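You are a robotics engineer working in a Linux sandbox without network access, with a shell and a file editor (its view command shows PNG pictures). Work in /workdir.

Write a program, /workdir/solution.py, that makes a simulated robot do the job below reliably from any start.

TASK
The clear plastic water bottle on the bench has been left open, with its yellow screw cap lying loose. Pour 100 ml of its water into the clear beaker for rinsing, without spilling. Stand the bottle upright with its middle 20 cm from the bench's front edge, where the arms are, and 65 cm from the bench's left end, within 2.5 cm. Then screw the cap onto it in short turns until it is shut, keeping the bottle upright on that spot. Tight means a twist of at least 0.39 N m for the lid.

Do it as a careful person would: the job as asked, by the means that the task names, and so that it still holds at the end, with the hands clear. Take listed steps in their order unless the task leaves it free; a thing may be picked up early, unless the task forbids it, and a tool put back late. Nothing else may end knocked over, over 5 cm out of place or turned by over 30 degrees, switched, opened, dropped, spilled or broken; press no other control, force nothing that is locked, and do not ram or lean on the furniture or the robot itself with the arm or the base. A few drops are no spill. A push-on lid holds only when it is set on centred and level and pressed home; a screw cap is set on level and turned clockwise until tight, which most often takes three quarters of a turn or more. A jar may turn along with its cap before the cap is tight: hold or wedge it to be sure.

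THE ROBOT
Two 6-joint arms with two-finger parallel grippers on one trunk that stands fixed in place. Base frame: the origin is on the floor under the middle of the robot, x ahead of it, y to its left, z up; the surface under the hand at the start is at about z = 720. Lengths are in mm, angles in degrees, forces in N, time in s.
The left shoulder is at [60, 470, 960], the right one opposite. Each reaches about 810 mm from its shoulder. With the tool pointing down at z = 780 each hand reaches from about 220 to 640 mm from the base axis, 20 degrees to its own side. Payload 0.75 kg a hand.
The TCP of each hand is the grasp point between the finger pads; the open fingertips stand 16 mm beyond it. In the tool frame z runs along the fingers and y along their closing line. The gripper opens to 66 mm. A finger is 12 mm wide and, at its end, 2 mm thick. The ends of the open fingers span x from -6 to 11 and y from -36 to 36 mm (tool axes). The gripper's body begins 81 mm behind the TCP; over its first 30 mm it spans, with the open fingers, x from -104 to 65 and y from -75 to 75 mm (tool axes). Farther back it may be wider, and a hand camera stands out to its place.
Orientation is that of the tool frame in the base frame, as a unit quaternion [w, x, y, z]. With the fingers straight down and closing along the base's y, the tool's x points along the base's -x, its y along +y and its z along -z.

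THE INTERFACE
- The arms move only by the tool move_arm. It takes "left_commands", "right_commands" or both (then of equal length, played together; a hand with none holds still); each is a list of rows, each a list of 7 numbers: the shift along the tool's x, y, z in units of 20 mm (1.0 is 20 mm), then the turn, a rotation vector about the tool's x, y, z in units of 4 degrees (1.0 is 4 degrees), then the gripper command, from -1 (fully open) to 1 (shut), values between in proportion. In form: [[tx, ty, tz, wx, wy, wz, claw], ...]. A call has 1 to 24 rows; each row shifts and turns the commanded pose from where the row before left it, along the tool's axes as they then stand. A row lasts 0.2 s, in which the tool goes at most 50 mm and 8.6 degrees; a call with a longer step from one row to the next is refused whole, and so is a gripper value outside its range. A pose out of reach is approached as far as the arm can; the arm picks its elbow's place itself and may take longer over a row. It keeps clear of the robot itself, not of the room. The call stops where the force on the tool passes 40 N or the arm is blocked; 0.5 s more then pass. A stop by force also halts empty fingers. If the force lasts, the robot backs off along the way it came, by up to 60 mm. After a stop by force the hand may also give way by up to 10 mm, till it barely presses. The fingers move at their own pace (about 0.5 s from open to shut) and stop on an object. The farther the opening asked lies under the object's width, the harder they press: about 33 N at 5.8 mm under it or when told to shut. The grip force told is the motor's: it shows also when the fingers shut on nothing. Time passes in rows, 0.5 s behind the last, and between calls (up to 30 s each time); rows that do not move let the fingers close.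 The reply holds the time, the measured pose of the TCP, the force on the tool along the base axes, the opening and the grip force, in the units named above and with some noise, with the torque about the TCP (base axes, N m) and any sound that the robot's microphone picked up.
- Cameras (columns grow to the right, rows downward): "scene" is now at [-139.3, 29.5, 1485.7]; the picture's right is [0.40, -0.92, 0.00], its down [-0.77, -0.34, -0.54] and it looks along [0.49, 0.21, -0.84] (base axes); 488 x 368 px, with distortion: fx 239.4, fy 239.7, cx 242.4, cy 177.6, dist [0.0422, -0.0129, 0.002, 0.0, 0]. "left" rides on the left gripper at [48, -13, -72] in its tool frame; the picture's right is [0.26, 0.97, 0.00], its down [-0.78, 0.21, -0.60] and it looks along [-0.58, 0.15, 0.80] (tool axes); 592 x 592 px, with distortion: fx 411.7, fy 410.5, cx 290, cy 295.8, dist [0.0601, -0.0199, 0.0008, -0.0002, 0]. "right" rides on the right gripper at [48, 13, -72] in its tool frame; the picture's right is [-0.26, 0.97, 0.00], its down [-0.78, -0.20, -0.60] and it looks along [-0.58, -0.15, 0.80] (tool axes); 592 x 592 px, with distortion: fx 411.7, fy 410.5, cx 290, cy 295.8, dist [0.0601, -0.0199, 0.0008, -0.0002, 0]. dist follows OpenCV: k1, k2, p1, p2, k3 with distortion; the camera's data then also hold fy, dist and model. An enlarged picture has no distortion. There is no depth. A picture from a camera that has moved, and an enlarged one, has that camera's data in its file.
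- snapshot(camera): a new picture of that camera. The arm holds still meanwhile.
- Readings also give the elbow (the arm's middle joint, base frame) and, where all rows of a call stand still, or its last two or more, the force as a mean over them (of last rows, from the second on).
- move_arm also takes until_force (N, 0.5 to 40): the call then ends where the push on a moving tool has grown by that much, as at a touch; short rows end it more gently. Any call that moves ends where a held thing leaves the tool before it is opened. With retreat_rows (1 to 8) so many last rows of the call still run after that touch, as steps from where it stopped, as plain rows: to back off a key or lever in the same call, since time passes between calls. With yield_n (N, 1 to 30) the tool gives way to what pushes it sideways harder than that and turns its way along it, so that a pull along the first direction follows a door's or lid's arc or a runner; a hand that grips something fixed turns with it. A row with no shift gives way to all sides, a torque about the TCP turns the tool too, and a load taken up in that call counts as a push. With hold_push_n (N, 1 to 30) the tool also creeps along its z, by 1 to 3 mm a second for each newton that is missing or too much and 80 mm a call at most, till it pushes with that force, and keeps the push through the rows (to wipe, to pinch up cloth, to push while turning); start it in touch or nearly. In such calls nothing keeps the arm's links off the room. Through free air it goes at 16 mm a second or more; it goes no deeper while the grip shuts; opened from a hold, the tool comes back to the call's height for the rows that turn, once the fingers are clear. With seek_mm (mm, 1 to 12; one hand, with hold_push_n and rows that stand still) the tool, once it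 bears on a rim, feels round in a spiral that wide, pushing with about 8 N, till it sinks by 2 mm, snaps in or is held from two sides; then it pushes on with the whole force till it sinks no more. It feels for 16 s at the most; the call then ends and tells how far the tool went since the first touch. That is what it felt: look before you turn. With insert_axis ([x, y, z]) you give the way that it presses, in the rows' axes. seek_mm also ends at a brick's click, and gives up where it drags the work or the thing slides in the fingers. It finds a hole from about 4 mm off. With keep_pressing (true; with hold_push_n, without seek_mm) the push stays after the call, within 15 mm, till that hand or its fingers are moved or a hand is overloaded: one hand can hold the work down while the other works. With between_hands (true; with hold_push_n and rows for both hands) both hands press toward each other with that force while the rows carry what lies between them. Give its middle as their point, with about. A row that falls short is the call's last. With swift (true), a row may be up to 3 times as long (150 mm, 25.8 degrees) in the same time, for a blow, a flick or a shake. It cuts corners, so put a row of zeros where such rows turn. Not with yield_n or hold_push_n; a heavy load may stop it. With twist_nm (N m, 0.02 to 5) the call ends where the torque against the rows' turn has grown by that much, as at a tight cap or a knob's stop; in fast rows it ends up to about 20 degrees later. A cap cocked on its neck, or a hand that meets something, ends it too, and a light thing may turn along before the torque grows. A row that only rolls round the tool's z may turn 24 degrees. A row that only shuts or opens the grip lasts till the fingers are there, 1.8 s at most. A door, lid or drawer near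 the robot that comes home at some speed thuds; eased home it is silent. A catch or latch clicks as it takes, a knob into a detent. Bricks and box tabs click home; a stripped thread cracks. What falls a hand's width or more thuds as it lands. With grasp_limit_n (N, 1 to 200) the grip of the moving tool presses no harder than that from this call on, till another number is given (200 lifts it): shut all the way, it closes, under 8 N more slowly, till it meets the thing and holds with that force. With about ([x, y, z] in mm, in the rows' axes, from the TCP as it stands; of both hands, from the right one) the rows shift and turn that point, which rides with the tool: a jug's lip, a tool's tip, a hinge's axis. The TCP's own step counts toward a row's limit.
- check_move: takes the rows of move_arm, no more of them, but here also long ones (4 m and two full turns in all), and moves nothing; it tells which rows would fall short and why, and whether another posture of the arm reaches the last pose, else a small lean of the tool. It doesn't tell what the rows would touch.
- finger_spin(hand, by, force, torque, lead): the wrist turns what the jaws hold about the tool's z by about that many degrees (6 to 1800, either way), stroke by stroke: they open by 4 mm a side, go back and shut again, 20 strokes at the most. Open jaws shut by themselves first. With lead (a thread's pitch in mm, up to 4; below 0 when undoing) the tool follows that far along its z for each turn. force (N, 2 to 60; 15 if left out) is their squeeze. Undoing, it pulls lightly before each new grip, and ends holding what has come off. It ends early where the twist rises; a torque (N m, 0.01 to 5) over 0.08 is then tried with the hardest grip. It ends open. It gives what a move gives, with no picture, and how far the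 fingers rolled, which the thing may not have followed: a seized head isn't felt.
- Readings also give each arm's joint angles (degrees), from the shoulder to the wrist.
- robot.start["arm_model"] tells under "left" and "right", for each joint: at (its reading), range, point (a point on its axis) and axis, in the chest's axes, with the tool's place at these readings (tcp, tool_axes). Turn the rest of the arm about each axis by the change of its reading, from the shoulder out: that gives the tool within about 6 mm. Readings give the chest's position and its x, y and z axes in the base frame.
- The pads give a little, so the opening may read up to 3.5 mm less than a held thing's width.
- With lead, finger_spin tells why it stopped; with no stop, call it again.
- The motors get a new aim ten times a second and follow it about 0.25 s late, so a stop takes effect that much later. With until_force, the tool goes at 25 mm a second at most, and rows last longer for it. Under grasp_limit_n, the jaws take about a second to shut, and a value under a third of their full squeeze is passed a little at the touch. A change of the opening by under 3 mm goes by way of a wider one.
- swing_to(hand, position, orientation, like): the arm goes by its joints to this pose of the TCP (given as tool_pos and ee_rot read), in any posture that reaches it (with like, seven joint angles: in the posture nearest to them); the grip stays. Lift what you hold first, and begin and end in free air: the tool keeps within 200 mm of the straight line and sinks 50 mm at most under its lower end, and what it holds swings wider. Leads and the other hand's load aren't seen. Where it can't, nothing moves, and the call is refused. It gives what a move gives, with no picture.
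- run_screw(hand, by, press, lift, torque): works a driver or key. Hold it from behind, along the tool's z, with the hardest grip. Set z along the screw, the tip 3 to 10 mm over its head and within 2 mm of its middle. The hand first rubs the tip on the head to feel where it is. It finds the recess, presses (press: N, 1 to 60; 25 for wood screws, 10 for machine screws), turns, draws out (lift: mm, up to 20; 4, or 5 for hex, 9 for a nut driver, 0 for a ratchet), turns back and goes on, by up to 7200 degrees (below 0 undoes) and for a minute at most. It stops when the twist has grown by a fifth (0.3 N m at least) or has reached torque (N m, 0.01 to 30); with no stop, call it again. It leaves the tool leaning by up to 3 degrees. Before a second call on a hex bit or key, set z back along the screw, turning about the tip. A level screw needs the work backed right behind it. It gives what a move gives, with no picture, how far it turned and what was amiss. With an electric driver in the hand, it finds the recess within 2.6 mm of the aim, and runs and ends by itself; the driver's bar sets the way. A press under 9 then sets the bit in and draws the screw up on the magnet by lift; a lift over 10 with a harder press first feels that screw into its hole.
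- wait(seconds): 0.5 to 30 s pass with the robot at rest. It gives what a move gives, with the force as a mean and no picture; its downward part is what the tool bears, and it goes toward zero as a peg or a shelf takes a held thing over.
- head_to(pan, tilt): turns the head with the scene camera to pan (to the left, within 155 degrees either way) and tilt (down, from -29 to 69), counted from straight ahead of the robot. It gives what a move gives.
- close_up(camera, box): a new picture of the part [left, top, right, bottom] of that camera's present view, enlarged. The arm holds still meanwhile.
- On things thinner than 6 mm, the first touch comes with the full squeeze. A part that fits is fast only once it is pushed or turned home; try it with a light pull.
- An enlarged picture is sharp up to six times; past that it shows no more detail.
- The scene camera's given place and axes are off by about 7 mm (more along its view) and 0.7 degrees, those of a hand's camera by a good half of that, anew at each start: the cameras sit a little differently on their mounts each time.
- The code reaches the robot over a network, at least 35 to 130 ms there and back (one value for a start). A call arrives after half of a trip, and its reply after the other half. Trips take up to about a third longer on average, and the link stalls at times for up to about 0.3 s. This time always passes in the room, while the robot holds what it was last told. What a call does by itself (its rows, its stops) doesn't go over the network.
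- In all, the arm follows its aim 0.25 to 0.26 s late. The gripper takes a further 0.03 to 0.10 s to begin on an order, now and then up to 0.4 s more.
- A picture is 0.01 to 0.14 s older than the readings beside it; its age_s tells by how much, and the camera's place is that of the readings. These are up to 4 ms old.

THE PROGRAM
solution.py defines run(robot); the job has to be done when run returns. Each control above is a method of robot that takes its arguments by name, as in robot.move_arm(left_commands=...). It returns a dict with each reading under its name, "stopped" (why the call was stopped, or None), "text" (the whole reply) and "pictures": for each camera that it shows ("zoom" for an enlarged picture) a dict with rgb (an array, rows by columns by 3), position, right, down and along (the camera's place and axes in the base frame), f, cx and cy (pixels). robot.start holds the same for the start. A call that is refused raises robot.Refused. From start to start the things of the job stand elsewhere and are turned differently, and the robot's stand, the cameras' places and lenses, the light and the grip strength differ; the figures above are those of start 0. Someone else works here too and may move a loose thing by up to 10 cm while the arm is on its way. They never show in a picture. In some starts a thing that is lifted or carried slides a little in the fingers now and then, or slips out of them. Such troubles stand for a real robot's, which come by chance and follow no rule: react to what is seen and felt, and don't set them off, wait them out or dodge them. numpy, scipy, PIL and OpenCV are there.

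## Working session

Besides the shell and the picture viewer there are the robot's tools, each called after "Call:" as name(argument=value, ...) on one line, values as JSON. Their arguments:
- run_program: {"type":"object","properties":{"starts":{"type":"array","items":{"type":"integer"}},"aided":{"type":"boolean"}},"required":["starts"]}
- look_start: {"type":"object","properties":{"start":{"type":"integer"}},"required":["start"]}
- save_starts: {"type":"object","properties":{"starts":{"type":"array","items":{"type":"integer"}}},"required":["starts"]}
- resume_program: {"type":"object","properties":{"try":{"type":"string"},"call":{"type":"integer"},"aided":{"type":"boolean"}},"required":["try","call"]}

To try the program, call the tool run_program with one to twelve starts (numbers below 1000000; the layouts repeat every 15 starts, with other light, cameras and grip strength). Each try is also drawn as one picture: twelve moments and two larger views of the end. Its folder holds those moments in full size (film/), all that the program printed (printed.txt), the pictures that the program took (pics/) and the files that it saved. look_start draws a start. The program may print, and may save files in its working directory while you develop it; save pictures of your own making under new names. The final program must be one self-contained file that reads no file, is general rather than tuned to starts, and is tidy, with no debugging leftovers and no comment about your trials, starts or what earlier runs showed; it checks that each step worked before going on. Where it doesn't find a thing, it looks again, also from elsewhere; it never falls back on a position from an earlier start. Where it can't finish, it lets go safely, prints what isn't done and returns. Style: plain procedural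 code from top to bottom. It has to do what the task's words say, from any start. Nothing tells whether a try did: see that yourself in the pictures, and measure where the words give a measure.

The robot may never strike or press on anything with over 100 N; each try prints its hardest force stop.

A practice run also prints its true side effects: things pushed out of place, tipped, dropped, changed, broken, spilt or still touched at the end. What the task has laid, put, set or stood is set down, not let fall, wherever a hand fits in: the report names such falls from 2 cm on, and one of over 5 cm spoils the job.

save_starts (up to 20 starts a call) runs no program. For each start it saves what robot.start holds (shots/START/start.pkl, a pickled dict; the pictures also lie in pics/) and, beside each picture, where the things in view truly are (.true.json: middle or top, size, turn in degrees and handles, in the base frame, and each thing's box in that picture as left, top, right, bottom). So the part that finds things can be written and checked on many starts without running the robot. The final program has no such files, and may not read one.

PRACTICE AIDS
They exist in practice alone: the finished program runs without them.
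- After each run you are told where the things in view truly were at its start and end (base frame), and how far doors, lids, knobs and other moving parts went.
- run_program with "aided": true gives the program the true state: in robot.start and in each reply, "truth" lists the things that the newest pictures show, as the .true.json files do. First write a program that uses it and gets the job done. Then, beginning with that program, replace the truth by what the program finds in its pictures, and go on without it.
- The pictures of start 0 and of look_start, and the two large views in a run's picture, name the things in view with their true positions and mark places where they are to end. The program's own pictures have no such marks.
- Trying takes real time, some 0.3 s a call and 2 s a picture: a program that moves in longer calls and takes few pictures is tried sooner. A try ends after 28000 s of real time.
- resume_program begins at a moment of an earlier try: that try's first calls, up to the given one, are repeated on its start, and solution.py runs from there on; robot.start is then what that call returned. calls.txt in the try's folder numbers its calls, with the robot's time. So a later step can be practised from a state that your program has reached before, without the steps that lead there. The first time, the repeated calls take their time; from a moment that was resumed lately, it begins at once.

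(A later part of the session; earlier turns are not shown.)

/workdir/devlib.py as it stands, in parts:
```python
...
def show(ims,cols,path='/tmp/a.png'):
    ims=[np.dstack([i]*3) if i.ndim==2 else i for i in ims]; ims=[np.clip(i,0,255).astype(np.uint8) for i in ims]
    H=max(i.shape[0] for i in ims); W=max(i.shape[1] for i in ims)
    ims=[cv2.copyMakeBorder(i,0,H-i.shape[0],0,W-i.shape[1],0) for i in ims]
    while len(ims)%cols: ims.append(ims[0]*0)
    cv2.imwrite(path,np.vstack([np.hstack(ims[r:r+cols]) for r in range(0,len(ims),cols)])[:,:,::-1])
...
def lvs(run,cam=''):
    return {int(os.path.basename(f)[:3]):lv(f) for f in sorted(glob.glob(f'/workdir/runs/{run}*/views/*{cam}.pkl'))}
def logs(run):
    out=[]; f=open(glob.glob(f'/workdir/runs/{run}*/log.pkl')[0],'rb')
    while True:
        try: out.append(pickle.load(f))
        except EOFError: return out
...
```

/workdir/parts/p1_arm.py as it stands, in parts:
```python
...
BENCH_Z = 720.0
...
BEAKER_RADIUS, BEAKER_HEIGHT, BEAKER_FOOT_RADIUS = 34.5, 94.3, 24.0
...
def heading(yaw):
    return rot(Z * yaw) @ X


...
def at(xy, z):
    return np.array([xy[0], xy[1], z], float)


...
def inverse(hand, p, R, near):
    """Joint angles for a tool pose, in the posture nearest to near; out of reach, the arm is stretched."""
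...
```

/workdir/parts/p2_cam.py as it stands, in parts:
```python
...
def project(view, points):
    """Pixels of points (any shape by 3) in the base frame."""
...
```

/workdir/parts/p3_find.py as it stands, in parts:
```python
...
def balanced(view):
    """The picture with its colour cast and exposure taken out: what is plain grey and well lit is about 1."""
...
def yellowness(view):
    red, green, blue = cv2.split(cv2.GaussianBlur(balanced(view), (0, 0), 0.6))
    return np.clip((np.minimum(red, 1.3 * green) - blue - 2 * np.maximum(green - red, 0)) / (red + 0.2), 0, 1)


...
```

```bash
cd /workdir; cut -c1-170 runs/017_start25/notes.txt | grep -v "level\|confirm beaker rim" | head -60
```

```text
  70.9 survey [445.06   6.8 ] -0.27
KEPT survey call 52
  70.9 find beaker [562.5  -1.5] 0.56
  70.9 find bottle [413.  -9.] 0.85
  70.9 side grip 1.00 65 10
 105.7 watch 1.00 135
 113.2 confirm bottle [ 2.1 -3. ] 0.75
 114.8 confirm bottle [ 0.  -0.3] 0.77
 116.5 confirm bottle [0. 0.] 0.75
 121.7 standing [-4.41  2.09 -1.84] 1.89
 126.1 standing [ 0.53  0.25 -1.19] 2.12
 133.9 standing [ 1.31  1.56 -1.34] 1.48
 133.9 bottle in hand [-92.95  -0.08 -14.51] [-0.98  0.   -0.18] 60.00 28.80
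  T gripped 133.9 bottle 419,-7,826 t0 y-118; beaker 569,1,767 t0 y-146; lid 390,100,726 t0 y-90;
 138.0 follow [22.84  0.   -7.78] -9.86 1.39
  T lifted 138.0 bottle 413,-15,891 t4 y-111; beaker 569,1,767 t0 y-146; lid 390,100,726 t0 y-90;
KEPT taken call 88
 138.0 pour yaw 0.47 25
 142.0 watch 1.00 125
 147.5 confirm beaker [-1.2 -8.1] 0.08
 147.5 TROUBLE the beaker is no longer where it was
  T trouble 147.5 bottle 628,-72,906 t5 y-151; beaker 609,10,767 t0 y-104; lid 390,100,726 t0 y-90;
 156.6 follow [ 2.03  0.   -0.58] 1.26 1.43
 161.1 follow [-1.29  0.   -0.11] -0.92 1.34
 161.1 find beaker [603.    6.5] 0.67
KEPT taken call 102
 161.1 pour yaw 0.22 15
 166.3 watch 1.00 125
 172.3 confirm beaker [ 0.  -0.6] 0.73
 172.3 rim, foot [603.45   6.5 ] [602.25   6.95] [603.    5.9]
 172.3 follow [ 1.94  0.   -2.33] 0.21 1.30
KEPT tilted call 113
 183.0 follow [ 1.55  0.   -0.49] 0.76 1.44
 193.1 dip 2.73 67.73 72.54 0.00
 193.1 follow [ 0.67  0.   -0.49] 0.30 1.44
 202.9 dip 2.73 70.45 75.24 0.00
 202.9 follow [-1.11  0.    0.23] -0.42 1.45
 212.9 dip 2.73 73.18 77.40 0.00
 212.9 follow [ 1.2   0.   -0.46] 0.31 1.42
 222.9 dip 2.73 75.91 80.42 0.00
 222.9 follow [-0.41  0.    0.27] -0.20 1.39
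 232.9 dip 2.73 78.64 82.61 0.00
 232.9 follow [0.08 0.   0.11] 0.21 1.36
 242.8 dip 2.73 81.36 84.99 0.00
 242.8 follow [ 0.25  0.   -0.84] -0.20 1.34
 252.8 dip 2.73 84.09 87.96 0.00
 252.8 follow [-0.45  0.    0.4 ] -0.10 1.35
 262.8 dip 2.73 86.82 90.68 14.36
 262.8 follow [0.2  0.   0.36] 0.31 1.32
 288.5 dip 2.34 89.15 92.75 43.07
 288.5 follow [-0.18  0.   -0.6 ] -0.30 1.33
 313.6 dip 1.55 90.71 94.19 72.12
 313.6 follow [0.03 0.   0.18] 0.00 1.34
 322.8 dip 0.76 91.47 95.29 91.15
 322.8 follow [-0.27  0.    0.01] -0.10 1.37
 332.4 dip 0.24 91.71 95.32 99.16
  T poured 332.4 bottle 673,-87,888 t89 y-147; beaker 609,10,767 t0 y-104; lid 390,100,726 t0 y-90;
 343.0 follow [-1.42  0.    0.82] -1.24 1.33
KEPT poured call 185
 355.5 follow [ 1.08  0.   -1.25] 0.34 1.28
```

View /workdir/runs/017_start25/film.png

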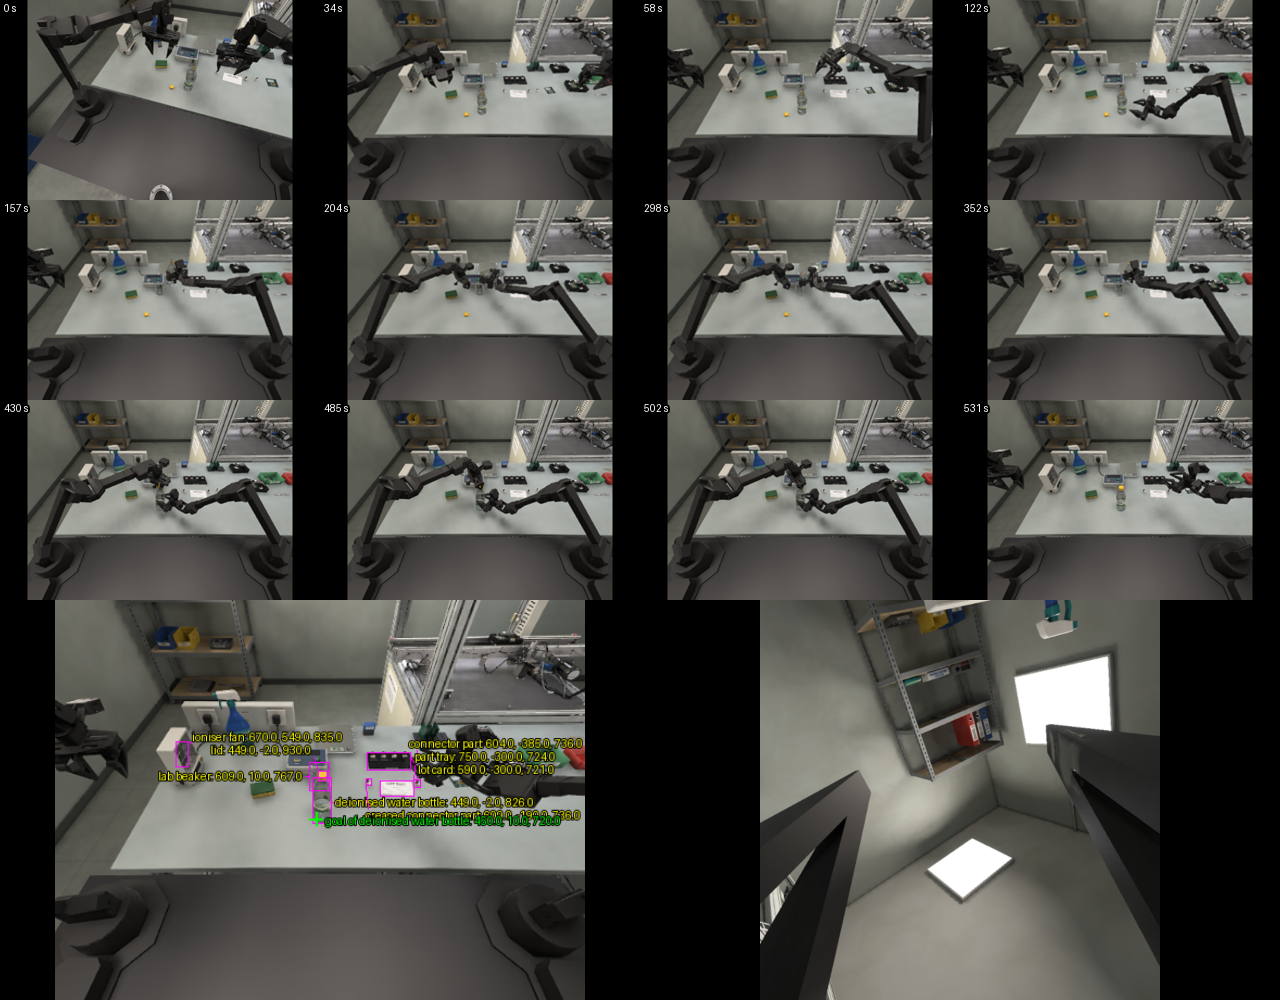

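```bash
cd /workdir && for s in 21 22 23 24 25 26; do echo "== $s"; grep -v "level\|confirm beaker rim\|KEPT\|watch\|wind\|stroke\|back\|seen\|  T  " runs/017_start$s/notes.txt | awk '!/follow/ || ($0 ~ /follow/ && 1)' | python -c "
import sys,re
for l in sys.stdin:
    l=l.rstrip()
    if 'follow' in l:
        v=[float(x) for x in re.findall(r'-?\d+\.?\d*',l)]
        if max(abs(v[1]),abs(v[3]))<3 and v[5]>1: continue
    if ' dip ' in l and l.endswith(' 0.00'): continue
    if 'confirm bottle' in l or 'standing' in l or 'confirm cap' in l or 'T gripped' in l or 'T cap' in l or 'glide' in l or 'STOPPED' in l and 'sank' in l: continue
    l=re.sub(r' beaker \d.*?;','',l); l=re.sub(r' +',' ',l)
    print(l[:130])
"; done
```

```text
== 21
 74.6 survey [402. 58.] 1.34
 74.6 find beaker [497.5 74.5] 0.80
 74.6 find bottle [471. -30.] 0.84
 74.6 side grip 1.00 55 10
 142.9 bottle in hand [-94.08 1.57 -14.67] [-0.98 0. -0.17] 58.90 32.20
 T lifted 147.2 bottle 468,-29,915 t3 y-177; lid 340,150,726 t0 y-90;
 147.2 pour yaw 0.75 20
 155.5 confirm beaker [-1.2 -1.5] 0.91
 155.5 rim, foot [496.6 72.85] [496. 74.65] [496.3 73. ]
 155.5 follow [ 0.04 0. -3.28] -1.24 1.46
 172.3 follow [ 6.69 0. -4.28] -2.40 1.26
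 185.9 follow [ 0.2 0. -0.52] 0.31 0.96
 257.4 dip 2.73 84.82 89.75 5.34
 267.2 dip 2.58 87.40 91.75 33.05
 293.8 dip 1.83 89.23 93.72 63.44
 303.2 dip 1.00 90.22 94.80 86.47
 312.8 dip 0.37 90.59 95.21 98.49
 T poured 312.8 bottle 560,-17,861 t89 y-147; lid 340,150,726 t0 y-90;
 324.1 follow [ 1.97 0. -5.3 ] -5.19 1.21
 335.8 follow [ 6.84 -0. 2.42] -1.22 1.33
 335.8 find filled beaker [497. 74.] 0.50
 335.8 find cap [341. 148.5] 0.99
 335.8 cap grip 1.00 -98.85
 357.0 cap in hand [ 3.08 -0.73 11.78] [-0.34 0. -0.94] 14.53 30.50 33.10
 360.9 cap in hand [ 2.85 -0.73 10.79] [-0.37 0. -0.93] 14.53 30.50 33.30
 364.6 stand 0.43 60
 T down 383.6 bottle 401,57,827 t1 y-166; lid 361,239,969 t2 y-26;
 389.2 bottle in hand [-92.46 0.49 -16.25] [-0.98 -0. -0.18] 58.40 32.90
 T stood 389.2 bottle 398,56,827 t0 y-165; lid 361,239,969 t2 y-26;
 393.7 cap in hand [ 4.07 -0.73 13.04] [-0.39 0. -0.92] 14.53 30.50 32.50
 405.6 lowered [ 1.13 -0.72 932.68]
 T seated 405.6 bottle 398,55,827 t0 y-165; lid 398,55,933 t0 y-27;
 409.0 the cap does not show clearly
 419.6 the cap does not show clearly
 500.0 STOPPED move_arm stopped in row 5 (left hand): the torque grew by the amount asked; the commanded pose is now the measured 
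 T tight 506.3 bottle 400,54,827 t1 y-166; lid 402,54,930 t1 y69;
 526.0 find shut bottle [396. 53.5] 1.00
 526.0 end 7.50
 T end 526.0 bottle 398,54,826 t0 y-166; lid 398,54,930 t0 y69;
== 22
 70.9 survey [357.1 10.81] 3.87
 70.9 find beaker [448.5 70.5] 0.80
 70.9 find bottle [408. -70.5] 0.84
 70.9 side grip 1.00 65 10
 131.7 bottle in hand [-92.25 -0.99 -14.23] [-0.99 -0.01 -0.17] 59.30 30.10
 T lifted 135.6 bottle 400,-71,920 t3 y-89; lid 290,100,726 t0 y-90;
 135.6 pour yaw 0.92 25
 144.1 confirm beaker [-1.8 -0.9] 0.80
 144.1 rim, foot [445.95 69.9 ] [446.4 70.35] [446.7 69.6]
 233.8 dip 2.73 86.82 91.20 24.37
 243.6 dip 2.06 88.88 93.39 59.43
 253.1 dip 1.11 89.99 94.42 81.80
 262.5 dip 0.50 90.48 95.04 95.15
 271.9 dip 0.13 90.62 95.10 102.17
 T poured 271.9 bottle 509,-21,869 t89 y-143; lid 290,100,726 t0 y-90;
 293.4 find filled beaker [449. 70.5] 0.53
 293.4 find cap [298.5 100.5] 0.99
 293.4 cap grip 0.95 -92.16
 315.5 cap in hand [ 4.12 1.24 11.81] [-0.35 0. -0.94] 14.39 30.40 31.10
 319.2 cap in hand [4.84 1.24 9.88] [-0.42 0. -0.91] 14.39 30.40 31.30
 322.2 stand 0.99 75
 T down 338.5 bottle 351,13,827 t0 y-80; lid 313,190,970 t3 y-36;
 345.2 bottle in hand [-90.68 -0.04 -15.05] [-0.99 -0. -0.17] 59.30 29.40
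 T stood 345.2 bottle 352,14,828 t0 y-80; lid 313,190,971 t4 y-36;
 349.5 cap in hand [ 3.08 1.24 13.91] [-0.31 0. -0.95] 14.39 30.40 30.50
 360.5 lowered [ 1.78 -0.83 934.86]
 T seated 360.5 bottle 355,13,830 t1 y-80; lid 354,12,936 t0 y-37;
 364.2 the cap does not show clearly
 T tight 443.7 bottle 355,15,838 t1 y-81; lid 354,15,942 t1 y67;
 462.1 find shut bottle [356.5 15. ] 1.00
 462.1 end 4.23
 T end 462.1 bottle 355,15,826 t0 y-83; lid 355,15,930 t0 y64;
== 23
 71.8 survey [453.1 6.52] 1.60
 71.8 find beaker [483.5 102.5] 0.82
 71.8 find bottle [ 616.5 -106. ] 0.85
 71.8 side grip 0.53 40 10
 143.4 bottle in hand [-93.04 0.91 -14.78] [-0.98 0.01 -0.17] 59.30 27.00
 148.0 follow [ 0.65 0. -3.53] -1.79 1.33
 T lifted 148.0 bottle 610,-99,906 t2 y11;
 148.0 pour yaw 0.54 25
 156.0 confirm beaker [-1.2 -1.2] 0.82
 156.0 rim, foot [482.6 101.3] [481.85 102.95] [482.3 101.3]
 238.3 TROUBLE the beaker rim is no longer where it was
 T trouble 238.3 bottle 550,18,879 t83 y34; lid 390,100,726 t0 y-90;
 256.6 find beaker [483.5 103.5] 0.80
 256.6 pour yaw 0.51 25
 266.7 confirm beaker [-1.2 -2.4] 0.78
 266.7 rim, foot [483.8 99.9] [481.7 102.9] [482.3 101.1]
 327.4 follow [0.2 0. 5.38] 3.01 1.29
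 340.4 follow [-0.05 0. -5.04] -2.91 1.34
 373.4 dip 2.73 85.55 90.65 16.69
 383.0 dip 2.27 87.82 92.70 47.41
 392.6 dip 1.43 89.25 94.53 79.13
 402.3 dip 0.57 89.82 95.01 94.15
 411.6 dip 0.16 89.98 94.81 99.83
 T poured 411.6 bottle 552,17,856 t89 y38; lid 390,100,726 t0 y-90;
 433.7 follow [0.09 0. 3.19] 2.60 1.22
 433.7 find filled beaker [483.5 103.5] 0.58
 433.7 find cap [393.5 96. ] 0.98
 433.7 cap grip 0.61 -28.28
 451.6 cap in hand [ 4.07 -0. 13.08] [-0.35 -0. -0.94] 15.35 30.60 27.20
 455.4 cap in hand [ 3.63 -0. 13.55] [-0.36 -0. -0.93] 15.35 30.60 27.50
 458.1 stand 0.90 55
 T down 476.6 bottle 451,13,827 t0 y26; lid 407,192,968 t1 y-94;
 485.9 bottle in hand [-91.06 0.49 -14.86] [-0.99 0. -0.17] 58.80 26.80
 T stood 485.9 bottle 451,14,827 t0 y26; lid 407,193,970 t1 y-94;
 497.2 cap in hand [ 3.81 -0. 13.54] [-0.36 -0. -0.93] 15.35 30.60 27.00
 507.9 lowered [ 0.44 0.02 934.63]
 T seated 507.9 bottle 451,13,829 t1 y26; lid 450,14,936 t1 y-93;
 525.0 the cap does not show clearly
 535.3 the cap does not show clearly
 545.1 the cap does not show clearly
 591.0 STOPPED move_arm stopped in row 4 (left hand): the torque grew by the amount asked; the commanded pose is now the measured 
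 T tight 604.1 bottle 451,10,836 t1 y20; lid 450,11,939 t1 y-1;
 624.5 find shut bottle [448.5 3.5] 1.00
 624.5 end 5.50
 T end 624.5 bottle 450,9,826 t0 y18; lid 450,9,930 t0 y-3;
== 24
 74.6 survey [352.04 10. ] -0.83
 74.6 find beaker [471.5 100.5] 0.80
 74.6 find bottle [ 495. -102.] 0.83
 74.6 side grip 1.00 55 10
 140.8 bottle in hand [-94.78 1.01 -13.77] [-0.98 0. -0.17] 60.10 29.30
 145.2 follow [-3.6 0. 0.6] -1.67 1.50
 T lifted 145.2 bottle 494,-101,918 t2 y-64; lid 290,100,726 t0 y-90;
 145.2 pour yaw 0.71 25
 153.7 confirm beaker [ 0.9 -0.3] 0.86
 153.7 rim, foot [473.15 99.45] [471.35 101.55] [472.4 100.2]
 174.8 follow [ 5.07 0. -2.46] 0.64 1.40
 250.8 dip 2.73 84.82 89.58 4.34
 261.0 dip 2.61 87.43 92.33 37.73
 270.7 dip 1.70 89.13 94.14 70.78
 280.6 dip 0.80 89.92 94.92 90.15
 290.3 dip 0.27 90.19 95.40 101.50
 T poured 290.3 bottle 542,11,859 t89 y-139; lid 290,100,726 t0 y-90;
 301.0 follow [-2.14 -0. 12.23] 6.86 1.66
 312.6 find filled beaker [472.5 100.5] 0.58
 312.6 find cap [288.5 100.5] 0.99
 312.6 cap grip 0.96 -178.27
 339.1 cap in hand [ 3.91 0.56 11.6 ] [-0.34 -0. -0.94] 15.17 30.40 29.20
 343.1 cap in hand [ 2.6 0.56 12.47] [-0.31 -0. -0.95] 15.17 30.40 28.90
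 349.3 stand 1.00 75
 T down 367.4 bottle 355,11,827 t1 y-45; lid 311,189,972 t3 y49;
 374.5 bottle in hand [-96.88 -0.3 -16.89] [-0.98 0. -0.18] 57.60 28.30
 T stood 374.5 bottle 355,10,828 t1 y-47; lid 311,189,973 t3 y49;
 383.3 cap in hand [ 2.9 0.56 13.86] [-0.27 -0. -0.96] 15.17 30.40 29.40
 395.0 lowered [ 1.04 0.01 934.21]
 T seated 395.0 bottle 355,10,830 t1 y-47; lid 356,9,937 t1 y49;
 398.2 the cap does not show clearly
 411.7 the cap does not show clearly
 424.8 the cap does not show clearly
 495.9 STOPPED move_arm stopped in row 5 (left hand): the torque grew by the amount asked; the commanded pose is now the measured 
 T tight 504.5 bottle 358,8,831 t1 y-49; lid 358,7,935 t1 y146;
 525.7 find shut bottle [354.5 10. ] 1.00
 525.7 end 2.46
 T end 525.7 bottle 357,9,826 t0 y-49; lid 357,9,930 t0 y146;
== 25
 70.9 survey [445.06 6.8 ] -0.27
 70.9 find beaker [562.5 -1.5] 0.56
 70.9 find bottle [413. -9.] 0.85
 70.9 side grip 1.00 65 10
 133.9 bottle in hand [-92.95 -0.08 -14.51] [-0.98 0. -0.18] 60.00 28.80
 138.0 follow [22.84 0. -7.78] -9.86 1.39
 T lifted 138.0 bottle 413,-15,891 t4 y-111; lid 390,100,726 t0 y-90;
 138.0 pour yaw 0.47 25
 147.5 confirm beaker [-1.2 -8.1] 0.08
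 147.5 TROUBLE the beaker is no longer where it was
 T trouble 147.5 bottle 628,-72,906 t5 y-151; lid 390,100,726 t0 y-90;
 161.1 find beaker [603. 6.5] 0.67
 161.1 pour yaw 0.22 15
 172.3 confirm beaker [ 0. -0.6] 0.73
 172.3 rim, foot [603.45 6.5 ] [602.25 6.95] [603. 5.9]
 262.8 dip 2.73 86.82 90.68 14.36
 288.5 dip 2.34 89.15 92.75 43.07
 313.6 dip 1.55 90.71 94.19 72.12
 322.8 dip 0.76 91.47 95.29 91.15
 332.4 dip 0.24 91.71 95.32 99.16
 T poured 332.4 bottle 673,-87,888 t89 y-147; lid 390,100,726 t0 y-90;
 355.5 find filled beaker [603.5 6.5] 0.39
 355.5 find cap [384.5 98. ] 0.98
 355.5 cap grip 1.00 -83.90
 376.9 cap in hand [ 3.07 1.48 11.87] [-0.35 0. -0.94] 14.78 30.40 29.00
 381.2 cap in hand [ 3.37 1.48 11.31] [-0.37 0. -0.93] 14.78 30.40 29.10
 384.0 stand 0.91 55
 T down 402.0 bottle 450,7,827 t1 y-121; lid 411,185,965 t1 y-39;
 408.9 bottle in hand [-90.69 0.81 -16.87] [-0.99 0. -0.17] 58.00 28.30
 T stood 408.9 bottle 450,5,827 t0 y-120; lid 411,185,966 t1 y-39;
 413.1 cap in hand [ 1.55 1.48 14.88] [-0.3 0. -0.95] 14.78 30.40 29.40
 423.8 lowered [ 0.85 -0.63 937.65]
 429.8 seek stopped in row 3 (left hand): it sank and bears again, or is held from two sides; the commanded pose is now the measur
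 T seated 429.8 bottle 452,3,827 t1 y-121; lid 453,2,933 t1 y-39;
 501.8 STOPPED move_arm stopped in row 6 (left hand): the torque grew by the amount asked; the commanded pose is now the measured 
 T tight 511.2 bottle 452,2,828 t1 y-123; lid 455,1,931 t1 y41;
 530.5 find shut bottle [438.5 -3. ] 1.00
 530.5 end 11.79
 T end 530.5 bottle 449,-2,826 t0 y-114; lid 449,-2,930 t0 y50;
== 26
 71.5 survey [456.87 15.7 ] 1.73
 71.5 find beaker [590. -26.5] 0.81
 71.5 find bottle [364.5 -56.5] 0.79
 71.5 side grip 1.00 75 10
 134.5 bottle in hand [-91.41 -0.42 -12.63] [-0.98 -0. -0.17] 59.90 31.70
 T lifted 138.5 bottle 358,-58,923 t2 y11; lid 390,100,726 t0 y-90;
 138.5 pour yaw 0.84 10
 149.3 confirm beaker [-0.6 0.6] 0.78
 149.3 rim, foot [589.7 -26.2] [589.25 -24.55] [589.4 -25.9]
 149.3 follow [ 1.48 0. -8.06] -2.60 1.26
 241.6 dip 2.73 86.82 91.20 26.71
 250.9 dip 2.00 88.82 92.96 56.43
 264.4 dip 1.19 90.01 94.37 80.80
 274.0 dip 0.52 90.53 95.02 96.82
 283.4 dip 0.10 90.63 95.26 105.50
 T poured 283.4 bottle 628,-139,877 t89 y20; lid 390,100,726 t0 y-90;
 306.0 find filled beaker [591. -26.5] 0.51
 306.0 find cap [394. 103.5] 0.98
 306.0 cap grip 1.00 -77.66
 324.3 cap in hand [ 3.65 0.17 12.49] [-0.35 0.01 -0.94] 14.96 30.50 33.30
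 327.9 cap in hand [ 3.56 0.17 13.1 ] [-0.36 0.01 -0.93] 14.96 30.50 33.30
 330.6 stand 0.85 55
 334.1 follow [10.36 0. -0.23] -1.89 1.36
 T down 348.4 bottle 450,11,827 t1 y-20; lid 412,190,969 t0 y-43;
 353.8 bottle in hand [-89.88 0.6 -15.8 ] [-0.98 -0. -0.17] 58.00 32.70
 T stood 353.8 bottle 447,9,827 t0 y-19; lid 413,190,970 t0 y-43;
 357.9 cap in hand [ 4.3 0.17 11.78] [-0.39 0.01 -0.92] 14.96 30.50 32.60
 368.8 lowered [ 0.41 -0.1 933.31]
 T seated 368.8 bottle 447,8,826 t0 y-19; lid 447,8,933 t0 y-44;
 371.8 the cap does not show clearly
 382.0 the cap does not show clearly
 423.0 the cap does not show clearly
 464.8 STOPPED move_arm stopped in row 4 (left hand): the torque grew by the amount asked; the commanded pose is now the measured 
 T tight 474.3 bottle 446,9,827 t1 y-20; lid 447,9,930 t1 y54;
 493.6 find shut bottle [444.5 11. ] 1.00
 493.6 end 13.23
 T end 493.6 bottle 445,8,826 t0 y-20; lid 445,8,930 t0 y54;
```

```bash
cd /workdir && cat > t36.py <<'E'
from devlib import *
run,hand,t0,t1=sys.argv[1],sys.argv[2],float(sys.argv[3]),float(sys.argv[4]); every=int(sys.argv[5]) if len(sys.argv)>5 else 1
L=logs(run)
for i,(l,n) in enumerate(zip(L,L[1:])):
    r=l['reading']
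    if t0<r['t']<t1 and (hand+'_commands' in l['args'] or i%every==0):
        q=np.delete(np.array(r[hand+'_joint angles']),2); qc=inverse(hand,*n['cmd'][hand],q)
        print('%.1f'%r['t'],'*' if hand+'_commands' in l['args'] else ' ',q,np.round(qc-q,1),r[hand+'_tool_pos'],r[hand+'_force'],r[hand+'_gripper_width'])
E
python t36.py 017_start22 right 330 445 8; grep "stroke\|back\|seen" runs/017_start22/notes.txt | cut -c1-150
```

```text
330.9 * [ 51.3  41.8 111.8 -33.  -55.1  14. ] [ 0.3  0.1 -1.   0.7 -0.8 -0.6] [334.6, 16.4, 833.6] [-6.4, -7.4, 8.1] 59.2
331.7 * [ 51.4  42.3 111.8 -32.7 -55.7  13.5] [ 0.2  0.  -1.   0.6 -0.5 -0.4] [334.4, 16.0, 831.5] [-5.0, -7.8, 8.1] 59.2
332.4 * [ 51.5  42.5 111.7 -32.4 -55.7  13.3] [ 0.2 -0.1 -1.1  0.2 -0.5 -0.2] [333.8, 16.9, 830.4] [-5.7, -7.8, 8.6] 59.2
333.2 * [ 51.5  43.  111.6 -32.3 -56.   13.1] [ 0.1 -0.2 -1.1  0.  -0.5 -0. ] [333.5, 16.4, 827.2] [-6.3, -10.3, 8.3] 59.2
333.9 * [ 51.6  43.4 111.3 -32.3 -56.1  13. ] [-0.1 -0.2 -1.  -0.2 -0.5  0.3] [333.8, 17.3, 824.9] [-6.2, -7.5, 8.2] 59.2
334.7 * [ 51.5  43.5 111.3 -32.9 -56.6  13.2] [-0.2 -0.2 -0.9  0.  -0.2  0.3] [332.8, 17.5, 825.4] [-6.8, -5.2, 7.2] 59.2
335.5 * [ 51.4  43.7 111.2 -32.5 -56.6  13. ] [-0.2 -0.  -0.8  0.1 -0.3  0.2] [333.6, 17.2, 824.1] [-2.2, -1.2, 6.7] 59.2
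336.2 * [ 51.4  43.9 111.2 -32.2 -56.7  13. ] [-0.2 -0.  -0.8 -0.2 -0.2  0.2] [334.1, 16.4, 822.1] [-1.5, -1.6, 6.1] 59.2
337.0 * [ 51.4  44.2 111.2 -32.2 -56.7  13. ] [-0.3 -0.  -0.9 -0.4 -0.2  0.1] [333.9, 16.0, 820.3] [-5.3, -5.8, 5.9] 59.2
337.7 * [ 51.4  44.3 111.1 -32.2 -56.7  12.9] [-0.3  0.3 -1.1 -0.4 -0.4 -0. ] [333.9, 16.4, 819.3] [-8.1, -8.9, 10.0] 59.2
338.5 * [ 51.4  44.4 111.  -32.2 -56.8  12.8] [-0.3  0.4 -1.  -0.4 -0.5 -0.2] [334.1, 16.7, 819.3] [-7.6, -7.7, 11.9] 59.2
339.9 * [ 51.4  45.1 110.9 -32.2 -57.2  12.7] [-0.3 -0.3 -0.9 -0.4 -0.1 -0.1] [333.7, 16.2, 815.1] [-7.3, -6.5, 9.1] 66.4
341.6 * [ 51.4  45.1 110.8 -32.4 -57.   12.8] [-0.3 -0.6 -0.9 -0.3 -0.3  0.2] [333.7, 16.3, 814.6] [-5.5, -6.6, 2.0] 66.4
342.4 * [ 51.3  45.1 110.8 -32.5 -57.   13.1] [-0.2 -1.3 -1.  -0.2 -0.4  0.1] [333.6, 16.4, 814.7] [-3.9, -3.2, -2.1] 66.4
343.1 * [ 51.3  45.1 110.7 -32.7 -57.   13.5] [-0.2 -2.1 -0.9 -0.  -0.5 -0.1] [333.5, 16.5, 814.8] [-1.1, 0.9, -9.6] 66.4
343.9 * [ 51.3  44.7 110.6 -32.7 -57.3  13.5] [-0.1 -2.5 -0.8  0.2 -0.3 -0.4] [334.5, 17.7, 820.1] [-1.3, -1.5, -8.8] 66.4
345.2 * [ 51.2  44.6 110.5 -32.9 -57.2  13.5] [-0.  -2.4 -0.7  0.4 -0.4 -0.4] [334.8, 18.3, 821.1] [-1.5, -1.0, -5.5] 59.3
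355.2   [ 51.2  44.3 110.3 -33.  -57.1  13.5] [-0.  -2.1 -0.5  0.5 -0.5 -0.4] [336.1, 19.3, 824.7] [0.0, 2.0, -9.7] 59.1
361.9   [ 51.1  44.2 110.4 -32.6 -57.1  13.2] [ 0.1 -2.  -0.6  0.1 -0.5 -0.1] [337.8, 18.3, 825.5] [1.0, 0.6, -5.6] 59.1
372.9   [ 51.3  44.  110.4 -32.6 -57.2  12.9] [-0.1 -1.8 -0.6  0.1 -0.4  0.2] [336.6, 20.1, 827.7] [0.4, 2.2, -4.8] 59.1
383.8   [ 51.3  43.9 110.4 -32.6 -57.2  12.9] [-0.1 -1.7 -0.6  0.1 -0.4  0.2] [336.4, 20.1, 828.4] [0.4, 0.6, -4.4] 58.9
396.1   [ 51.3  43.8 110.3 -32.5 -57.3  13. ] [-0.1 -1.6 -0.5 -0.  -0.3  0.1] [337.6, 20.3, 830.4] [0.0, 2.1, -5.0] 58.7
410.2   [ 51.3  43.7 110.3 -32.5 -57.2  12.9] [-0.1 -1.5 -0.5 -0.  -0.4  0.2] [337.3, 20.9, 831.2] [1.2, 1.3, -3.1] 58.8
419.9   [ 51.3  43.8 110.4 -32.6 -57.1  12.9] [-0.1 -1.6 -0.6  0.1 -0.5  0.2] [336.5, 20.3, 829.1] [0.1, 0.7, -3.7] 58.8
428.7   [ 51.3  43.7 110.3 -32.5 -57.2  13. ] [-0.1 -1.5 -0.5 -0.  -0.4  0.1] [337.5, 20.8, 830.8] [0.7, 0.5, -3.6] 58.8
439.1   [ 51.3  43.6 110.3 -32.4 -57.2  13. ] [-0.1 -1.4 -0.5 -0.1 -0.4  0.1] [337.9, 20.8, 831.8] [0.6, 1.4, -3.7] 58.8
 364.2 back [-1.41  0.57 -0.34] [-0.1   0.23 -3.15]
 369.5 stroke 0 True 0.35 -0.00 [-2.13 -0.3   3.33] [358.32  12.8  831.69]
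 374.4 back [-0.72  1.77  6.25] [ 0.01  0.72 -2.7 ]
 374.4 seen [ -8.45   4.55 943.61]
 379.7 stroke 1 True 0.36 0.01 [-1.53 -4.33 -1.12] [358.27  12.54 831.09]
 384.6 back [-0.42  0.91 -6.66] [-0.22  0.21  2.66]
 384.6 seen [ -8.41   2.56 943.25]
 389.7 stroke 2 True 0.38 0.02 [-1.36 -2.98 -2.73] [359.23  13.26 834.03]
 393.3 back [0.45 0.18 2.45] [-0.45 -0.21 -2.45]
 393.3 seen [ -6.47   3.11 944.68]
 398.2 stroke 3 True -0.08 0.00 [-0.64 -2.72  2.23] [359.34  13.43 835.03]
 401.6 back [-0.59 -0.54  2.01] [ 0.64  0.44 -2.  ]
 401.6 seen [ -7.38   2.95 944.83]
 406.7 stroke 4 True 0.24 0.10 [-1.36 -2.9   2.2 ] [359.3   13.45 835.54]
 413.2 back [0.45 0.23 3.41] [ 0.12  1.03 -0.25]
 413.2 seen [ -6.92   2.25 944.53]
 418.6 stroke 5 True 0.15 -0.01 [-2.02 -2.86 -4.86] [358.59  13.03 832.92]
 425.8 back [ 0.51  3.4  -9.79] [-0.2   0.77 -2.33]
 425.8 seen [ -6.44   1.16 942.91]
 430.9 stroke 6 True 1.29 0.34 [-1.5   0.2   1.27] [358.49  13.69 835.44]
```

```bash
cd /workdir; python t36.py 017_start25 right 176 335 1 | awk 'NR<14 || NR%9==0'; python t36.py 017_start26 right 155 285 1 | awk 'NR<10 || NR%9==0';  grep -B12 -A1 TROUBLE runs/017_start23/notes.txt | grep "confirm\|dip"; grep "level" runs/017_start25/notes.txt | tail -22 | tr '\n' ';'
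```

```text
180.0 * [  41.7   59.9   65.7   48.5  -35.4 -105.8] [ 0.1 -0.8 -0.8 -0.7 -0.5 -0.4] [647.8, -61.7, 852.3] [-13.5, -12.9, 6.9] 57.0
180.7 * [  41.8   59.9   65.    48.3  -35.9 -106.5] [ 0.1 -1.4 -0.8 -0.9 -0.4 -0.3] [650.0, -60.7, 858.7] [-10.5, -9.6, 3.6] 57.0
181.5 * [  41.8   59.9   64.7   48.3  -35.9 -107. ] [ 0.2 -2.4 -0.6 -1.1 -0.4  0.2] [650.6, -59.6, 861.0] [-7.0, -5.2, -3.6] 57.0
182.2 * [  42.    59.9   64.7   47.8  -35.9 -106.4] [ 0.1 -3.4 -0.5 -0.9 -0.5  0. ] [649.3, -57.0, 861.9] [5.2, 5.5, -11.2] 57.0
183.0 * [  42.    59.2   64.7   47.9  -36.  -106.5] [ 0.  -3.7 -0.4 -1.1 -0.4  0.2] [650.0, -56.0, 870.3] [7.4, 5.3, -12.2] 57.0
188.0 * [  42.    59.    64.6   47.8  -36.  -116. ] [ 0.  -3.5 -0.3 -1.  -0.4 -0. ] [650.3, -55.7, 873.6] [1.8, 2.2, -8.7] 57.0
193.1 * [  42.    58.9   64.5   47.7  -36.1 -109.7] [ 0.  -3.4 -0.2 -0.9 -0.3  0.7] [650.6, -55.1, 876.6] [7.0, 4.4, -8.3] 57.0
198.0 * [  42.    58.7   64.5   47.6  -36.2 -118.7] [ 0.  -3.2 -0.2 -0.8 -0.2 -0. ] [650.5, -55.0, 878.5] [2.2, 0.6, -7.6] 57.0
202.9 * [  42.    58.6   64.5   47.2  -36.  -111.7] [ 0.  -3.1 -0.2 -0.4 -0.4 -0. ] [650.8, -54.0, 880.6] [3.4, 3.5, -6.6] 57.0
207.9 * [  42.    58.5   64.4   48.   -36.  -121.5] [ 0.  -3.  -0.1 -1.2 -0.4  0. ] [650.9, -54.7, 881.5] [8.5, 6.7, -7.4] 57.0
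212.9 * [  42.    58.4   64.6   47.2  -36.  -114.5] [ 0.  -2.9 -0.3 -0.4 -0.4  0. ] [650.8, -53.7, 882.5] [8.9, 8.1, -8.3] 57.0
217.9 * [  42.    58.3   64.6   47.8  -36.1 -124.4] [ 0.  -2.8 -0.3 -1.  -0.3  0.2] [651.1, -55.0, 883.4] [4.2, 2.7, -8.0] 57.0
222.9 * [  42.    58.2   64.6   47.4  -35.9 -117.3] [ 0.  -2.7 -0.3 -0.6 -0.5  0.1] [651.3, -54.3, 884.8] [2.5, 3.1, -6.8] 57.0
247.8 * [  41.9   57.9   64.4   47.8  -36.  -132.6] [ 0.1 -2.4 -0.1 -1.  -0.4  0.2] [652.2, -54.6, 889.0] [0.1, -1.7, -3.0] 57.0
288.5   [  42.    57.6   64.6   47.   -36.2 -130.4] [ 0.  -2.1 -0.3 -0.2 -0.2 -0. ] [651.9, -53.7, 893.0] [1.6, 1.8, -1.9] 57.0
327.4 * [  42.    57.5   64.3   47.5  -36.1 -140.3] [ 0.  -2.   0.  -0.7 -0.3  0.3] [652.7, -53.7, 895.4] [0.3, -0.3, -2.6] 56.7
157.1 * [ 39.4  51.3  84.3  42.2 -38.7 -90.5] [-0.1 -0.7 -1.1 -0.4 -0.5 -0.6] [621.0, -118.4, 841.1] [-15.1, -10.7, 6.9] 58.8
157.8 * [ 39.4  51.3  83.5  42.1 -39.1 -91.3] [-0.2 -1.2 -1.2 -0.6 -0.5 -0.3] [623.8, -116.6, 846.9] [-11.1, -9.2, 2.8] 58.8
158.6 * [ 39.1  51.3  83.1  42.1 -39.1 -91.8] [-0.1 -2.1 -1.  -1.  -0.5  0.3] [626.4, -118.2, 849.0] [-8.1, -4.4, -4.1] 58.8
159.4 * [ 39.1  51.3  83.   42.1 -39.3 -91.6] [ 0.1 -3.  -1.  -1.2 -0.4  0.6] [627.3, -117.8, 851.0] [-1.0, -2.0, -7.9] 58.8
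160.1 * [ 39.1  50.6  82.9  41.9 -39.3 -91.2] [ 0.2 -3.2 -0.7 -1.3 -0.3  0.7] [628.4, -116.2, 859.5] [-2.1, -1.5, -11.9] 58.8
160.9 * [ 39.4  50.6  82.9  41.7 -39.4 -90.9] [ 0.1 -3.2 -0.4 -0.9 -0.1  0.3] [627.0, -113.6, 861.0] [10.9, 7.0, -10.4] 58.8
161.7 * [ 39.4  50.5  82.9  41.5 -39.2 -90.8] [-0.  -3.  -0.  -0.5 -0.1 -0.1] [626.7, -112.8, 860.4] [14.4, 13.1, -13.1] 58.8
162.4 * [ 39.3  50.5  83.4  41.6 -39.2 -90.9] [-0.  -2.9 -0.1 -0.3 -0.2 -0.4] [625.7, -114.7, 857.5] [12.7, 11.9, -11.6] 58.8
167.4 * [  39.3   50.4   83.5   41.9  -39.  -101. ] [-0.  -2.8 -0.2 -0.6 -0.4 -0. ] [625.4, -115.8, 857.1] [6.7, 6.5, -8.9] 58.8
211.8 * [  39.3   49.6   83.7   42.1  -39.  -105.8] [-0.  -2.  -0.4 -0.8 -0.4  0.8] [625.9, -115.6, 864.5] [1.3, 0.8, -5.6] 58.8
255.4 * [  39.2   49.3   83.6   41.9  -39.1 -123.4] [ 0.1 -1.7 -0.3 -0.6 -0.3  0.1] [626.9, -115.4, 869.0] [2.5, 1.2, -2.1] 58.6
 208.3 dip 2.73 75.91 81.15 0.00
 218.2 confirm beaker rim [ 0.9 -0.9] 0.43
 218.2 dip 2.73 78.64 83.73 0.00
 228.3 confirm beaker rim [ 1.2 -1.2] 0.40
 228.3 dip 2.73 81.36 86.31 0.00
 238.3 confirm beaker rim [ 2.7 -3.3] 0.39
 183.0 level 18.60 0.08; 193.1 level 17.90 0.09; 202.9 level 17.30 0.10; 212.9 level 16.20 0.09; 222.9 level 16.30 0.10; 232.9 level 62.60 0.09; 242.8 level 16.20 0.09; 252.8 level 16.90 0.09; 262.8 level 7.70 0.62; 272.6 level 16.20 0.53; 276.5 level 16.20 0.54; 280.5 level 16.20 0.53; 284.4 level 16.30 0.54; 297.6 level 25.00 0.45; 301.6 level 25.10 0.47; 305.6 level 24.90 0.47; 309.6 level 25.00 0.46; 322.8 level 30.70 0.56; 332.4 level 33.10 0.62;
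```

```bash
cd /workdir && cat > t37.py <<'E'
from devlib import *
ims=[]
for run,ts,c in (('017_start23',(238.3,411.6,416),(482.6,101.3)),('017_start25',(297.6,332.4,337),(603.45,6.5))):
    V=lvs(run,'left')
    for t in ts:
        v=min(V.values(),key=lambda v:abs(v['t']-t)); im=v['rgb'].copy()
        for a in range(0,360,15):
            cv2.circle(im,tuple(project(v,at(c,BENCH_Z+BEAKER_HEIGHT)+BEAKER_RADIUS*heading(a)).round().astype(int).tolist()),1,(255,0,0),-1)
        ims.append(cv2.resize(im,(450,450),interpolation=cv2.INTER_AREA))
show(ims,3)
E
python t37.py
```

```text
(no output)
```

View /tmp/a.png

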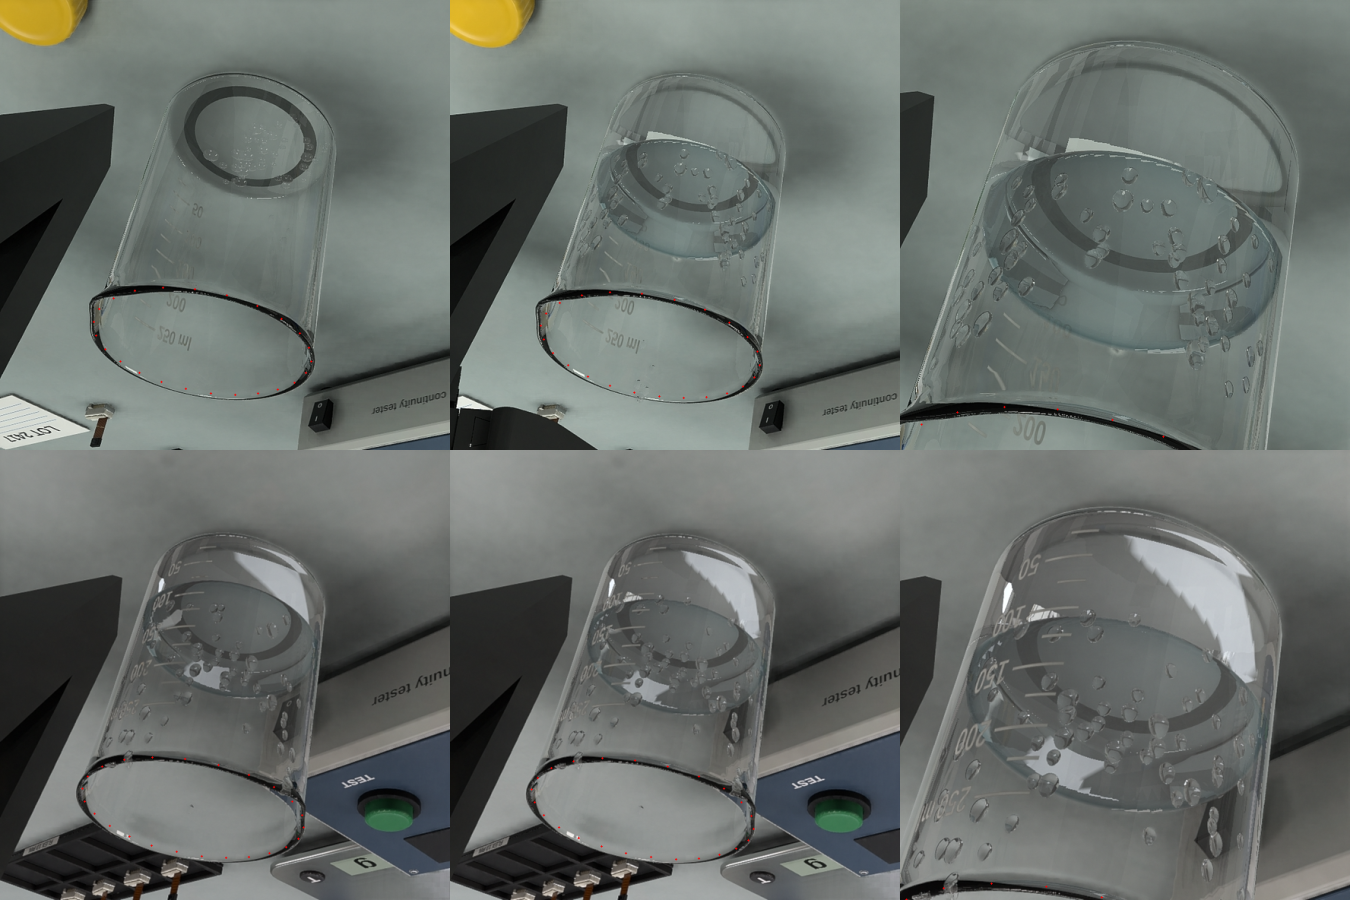

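```bash
cd /workdir; cat > t38.py <<'E'
from devlib import *
import re
ims=[]
for s in (22,24,25):
    run='017_start%d'%s; V=lvs(run,'left')
    ts=[float(l.split()[0]) for l in open('runs/%s/notes.txt'%run) if 'cap in hand' in l]
    outs=[]
    for t in ts:
        v=min(V.values(),key=lambda v:abs(v['t']-t))
        mask = cv2.morphologyEx(((yellowness(v) > 0.3) & (balanced(v)[..., 0] > 0.22)).astype(np.uint8), cv2.MORPH_OPEN, np.ones((5, 5)))
        outs.append(cv2.findContours(mask, cv2.RETR_EXTERNAL, cv2.CHAIN_APPROX_NONE)[0])
        im=v['rgb'].copy(); cv2.drawContours(im,outs[0],-1,(255,0,0),1); cv2.drawContours(im,outs[-1],-1,(0,0,255),1)
        ims.append(cv2.resize(im[120:400,170:450],None,fx=1.3,fy=1.3))
show(ims,3)
E
python t38.py
```

```text
(no output)
```

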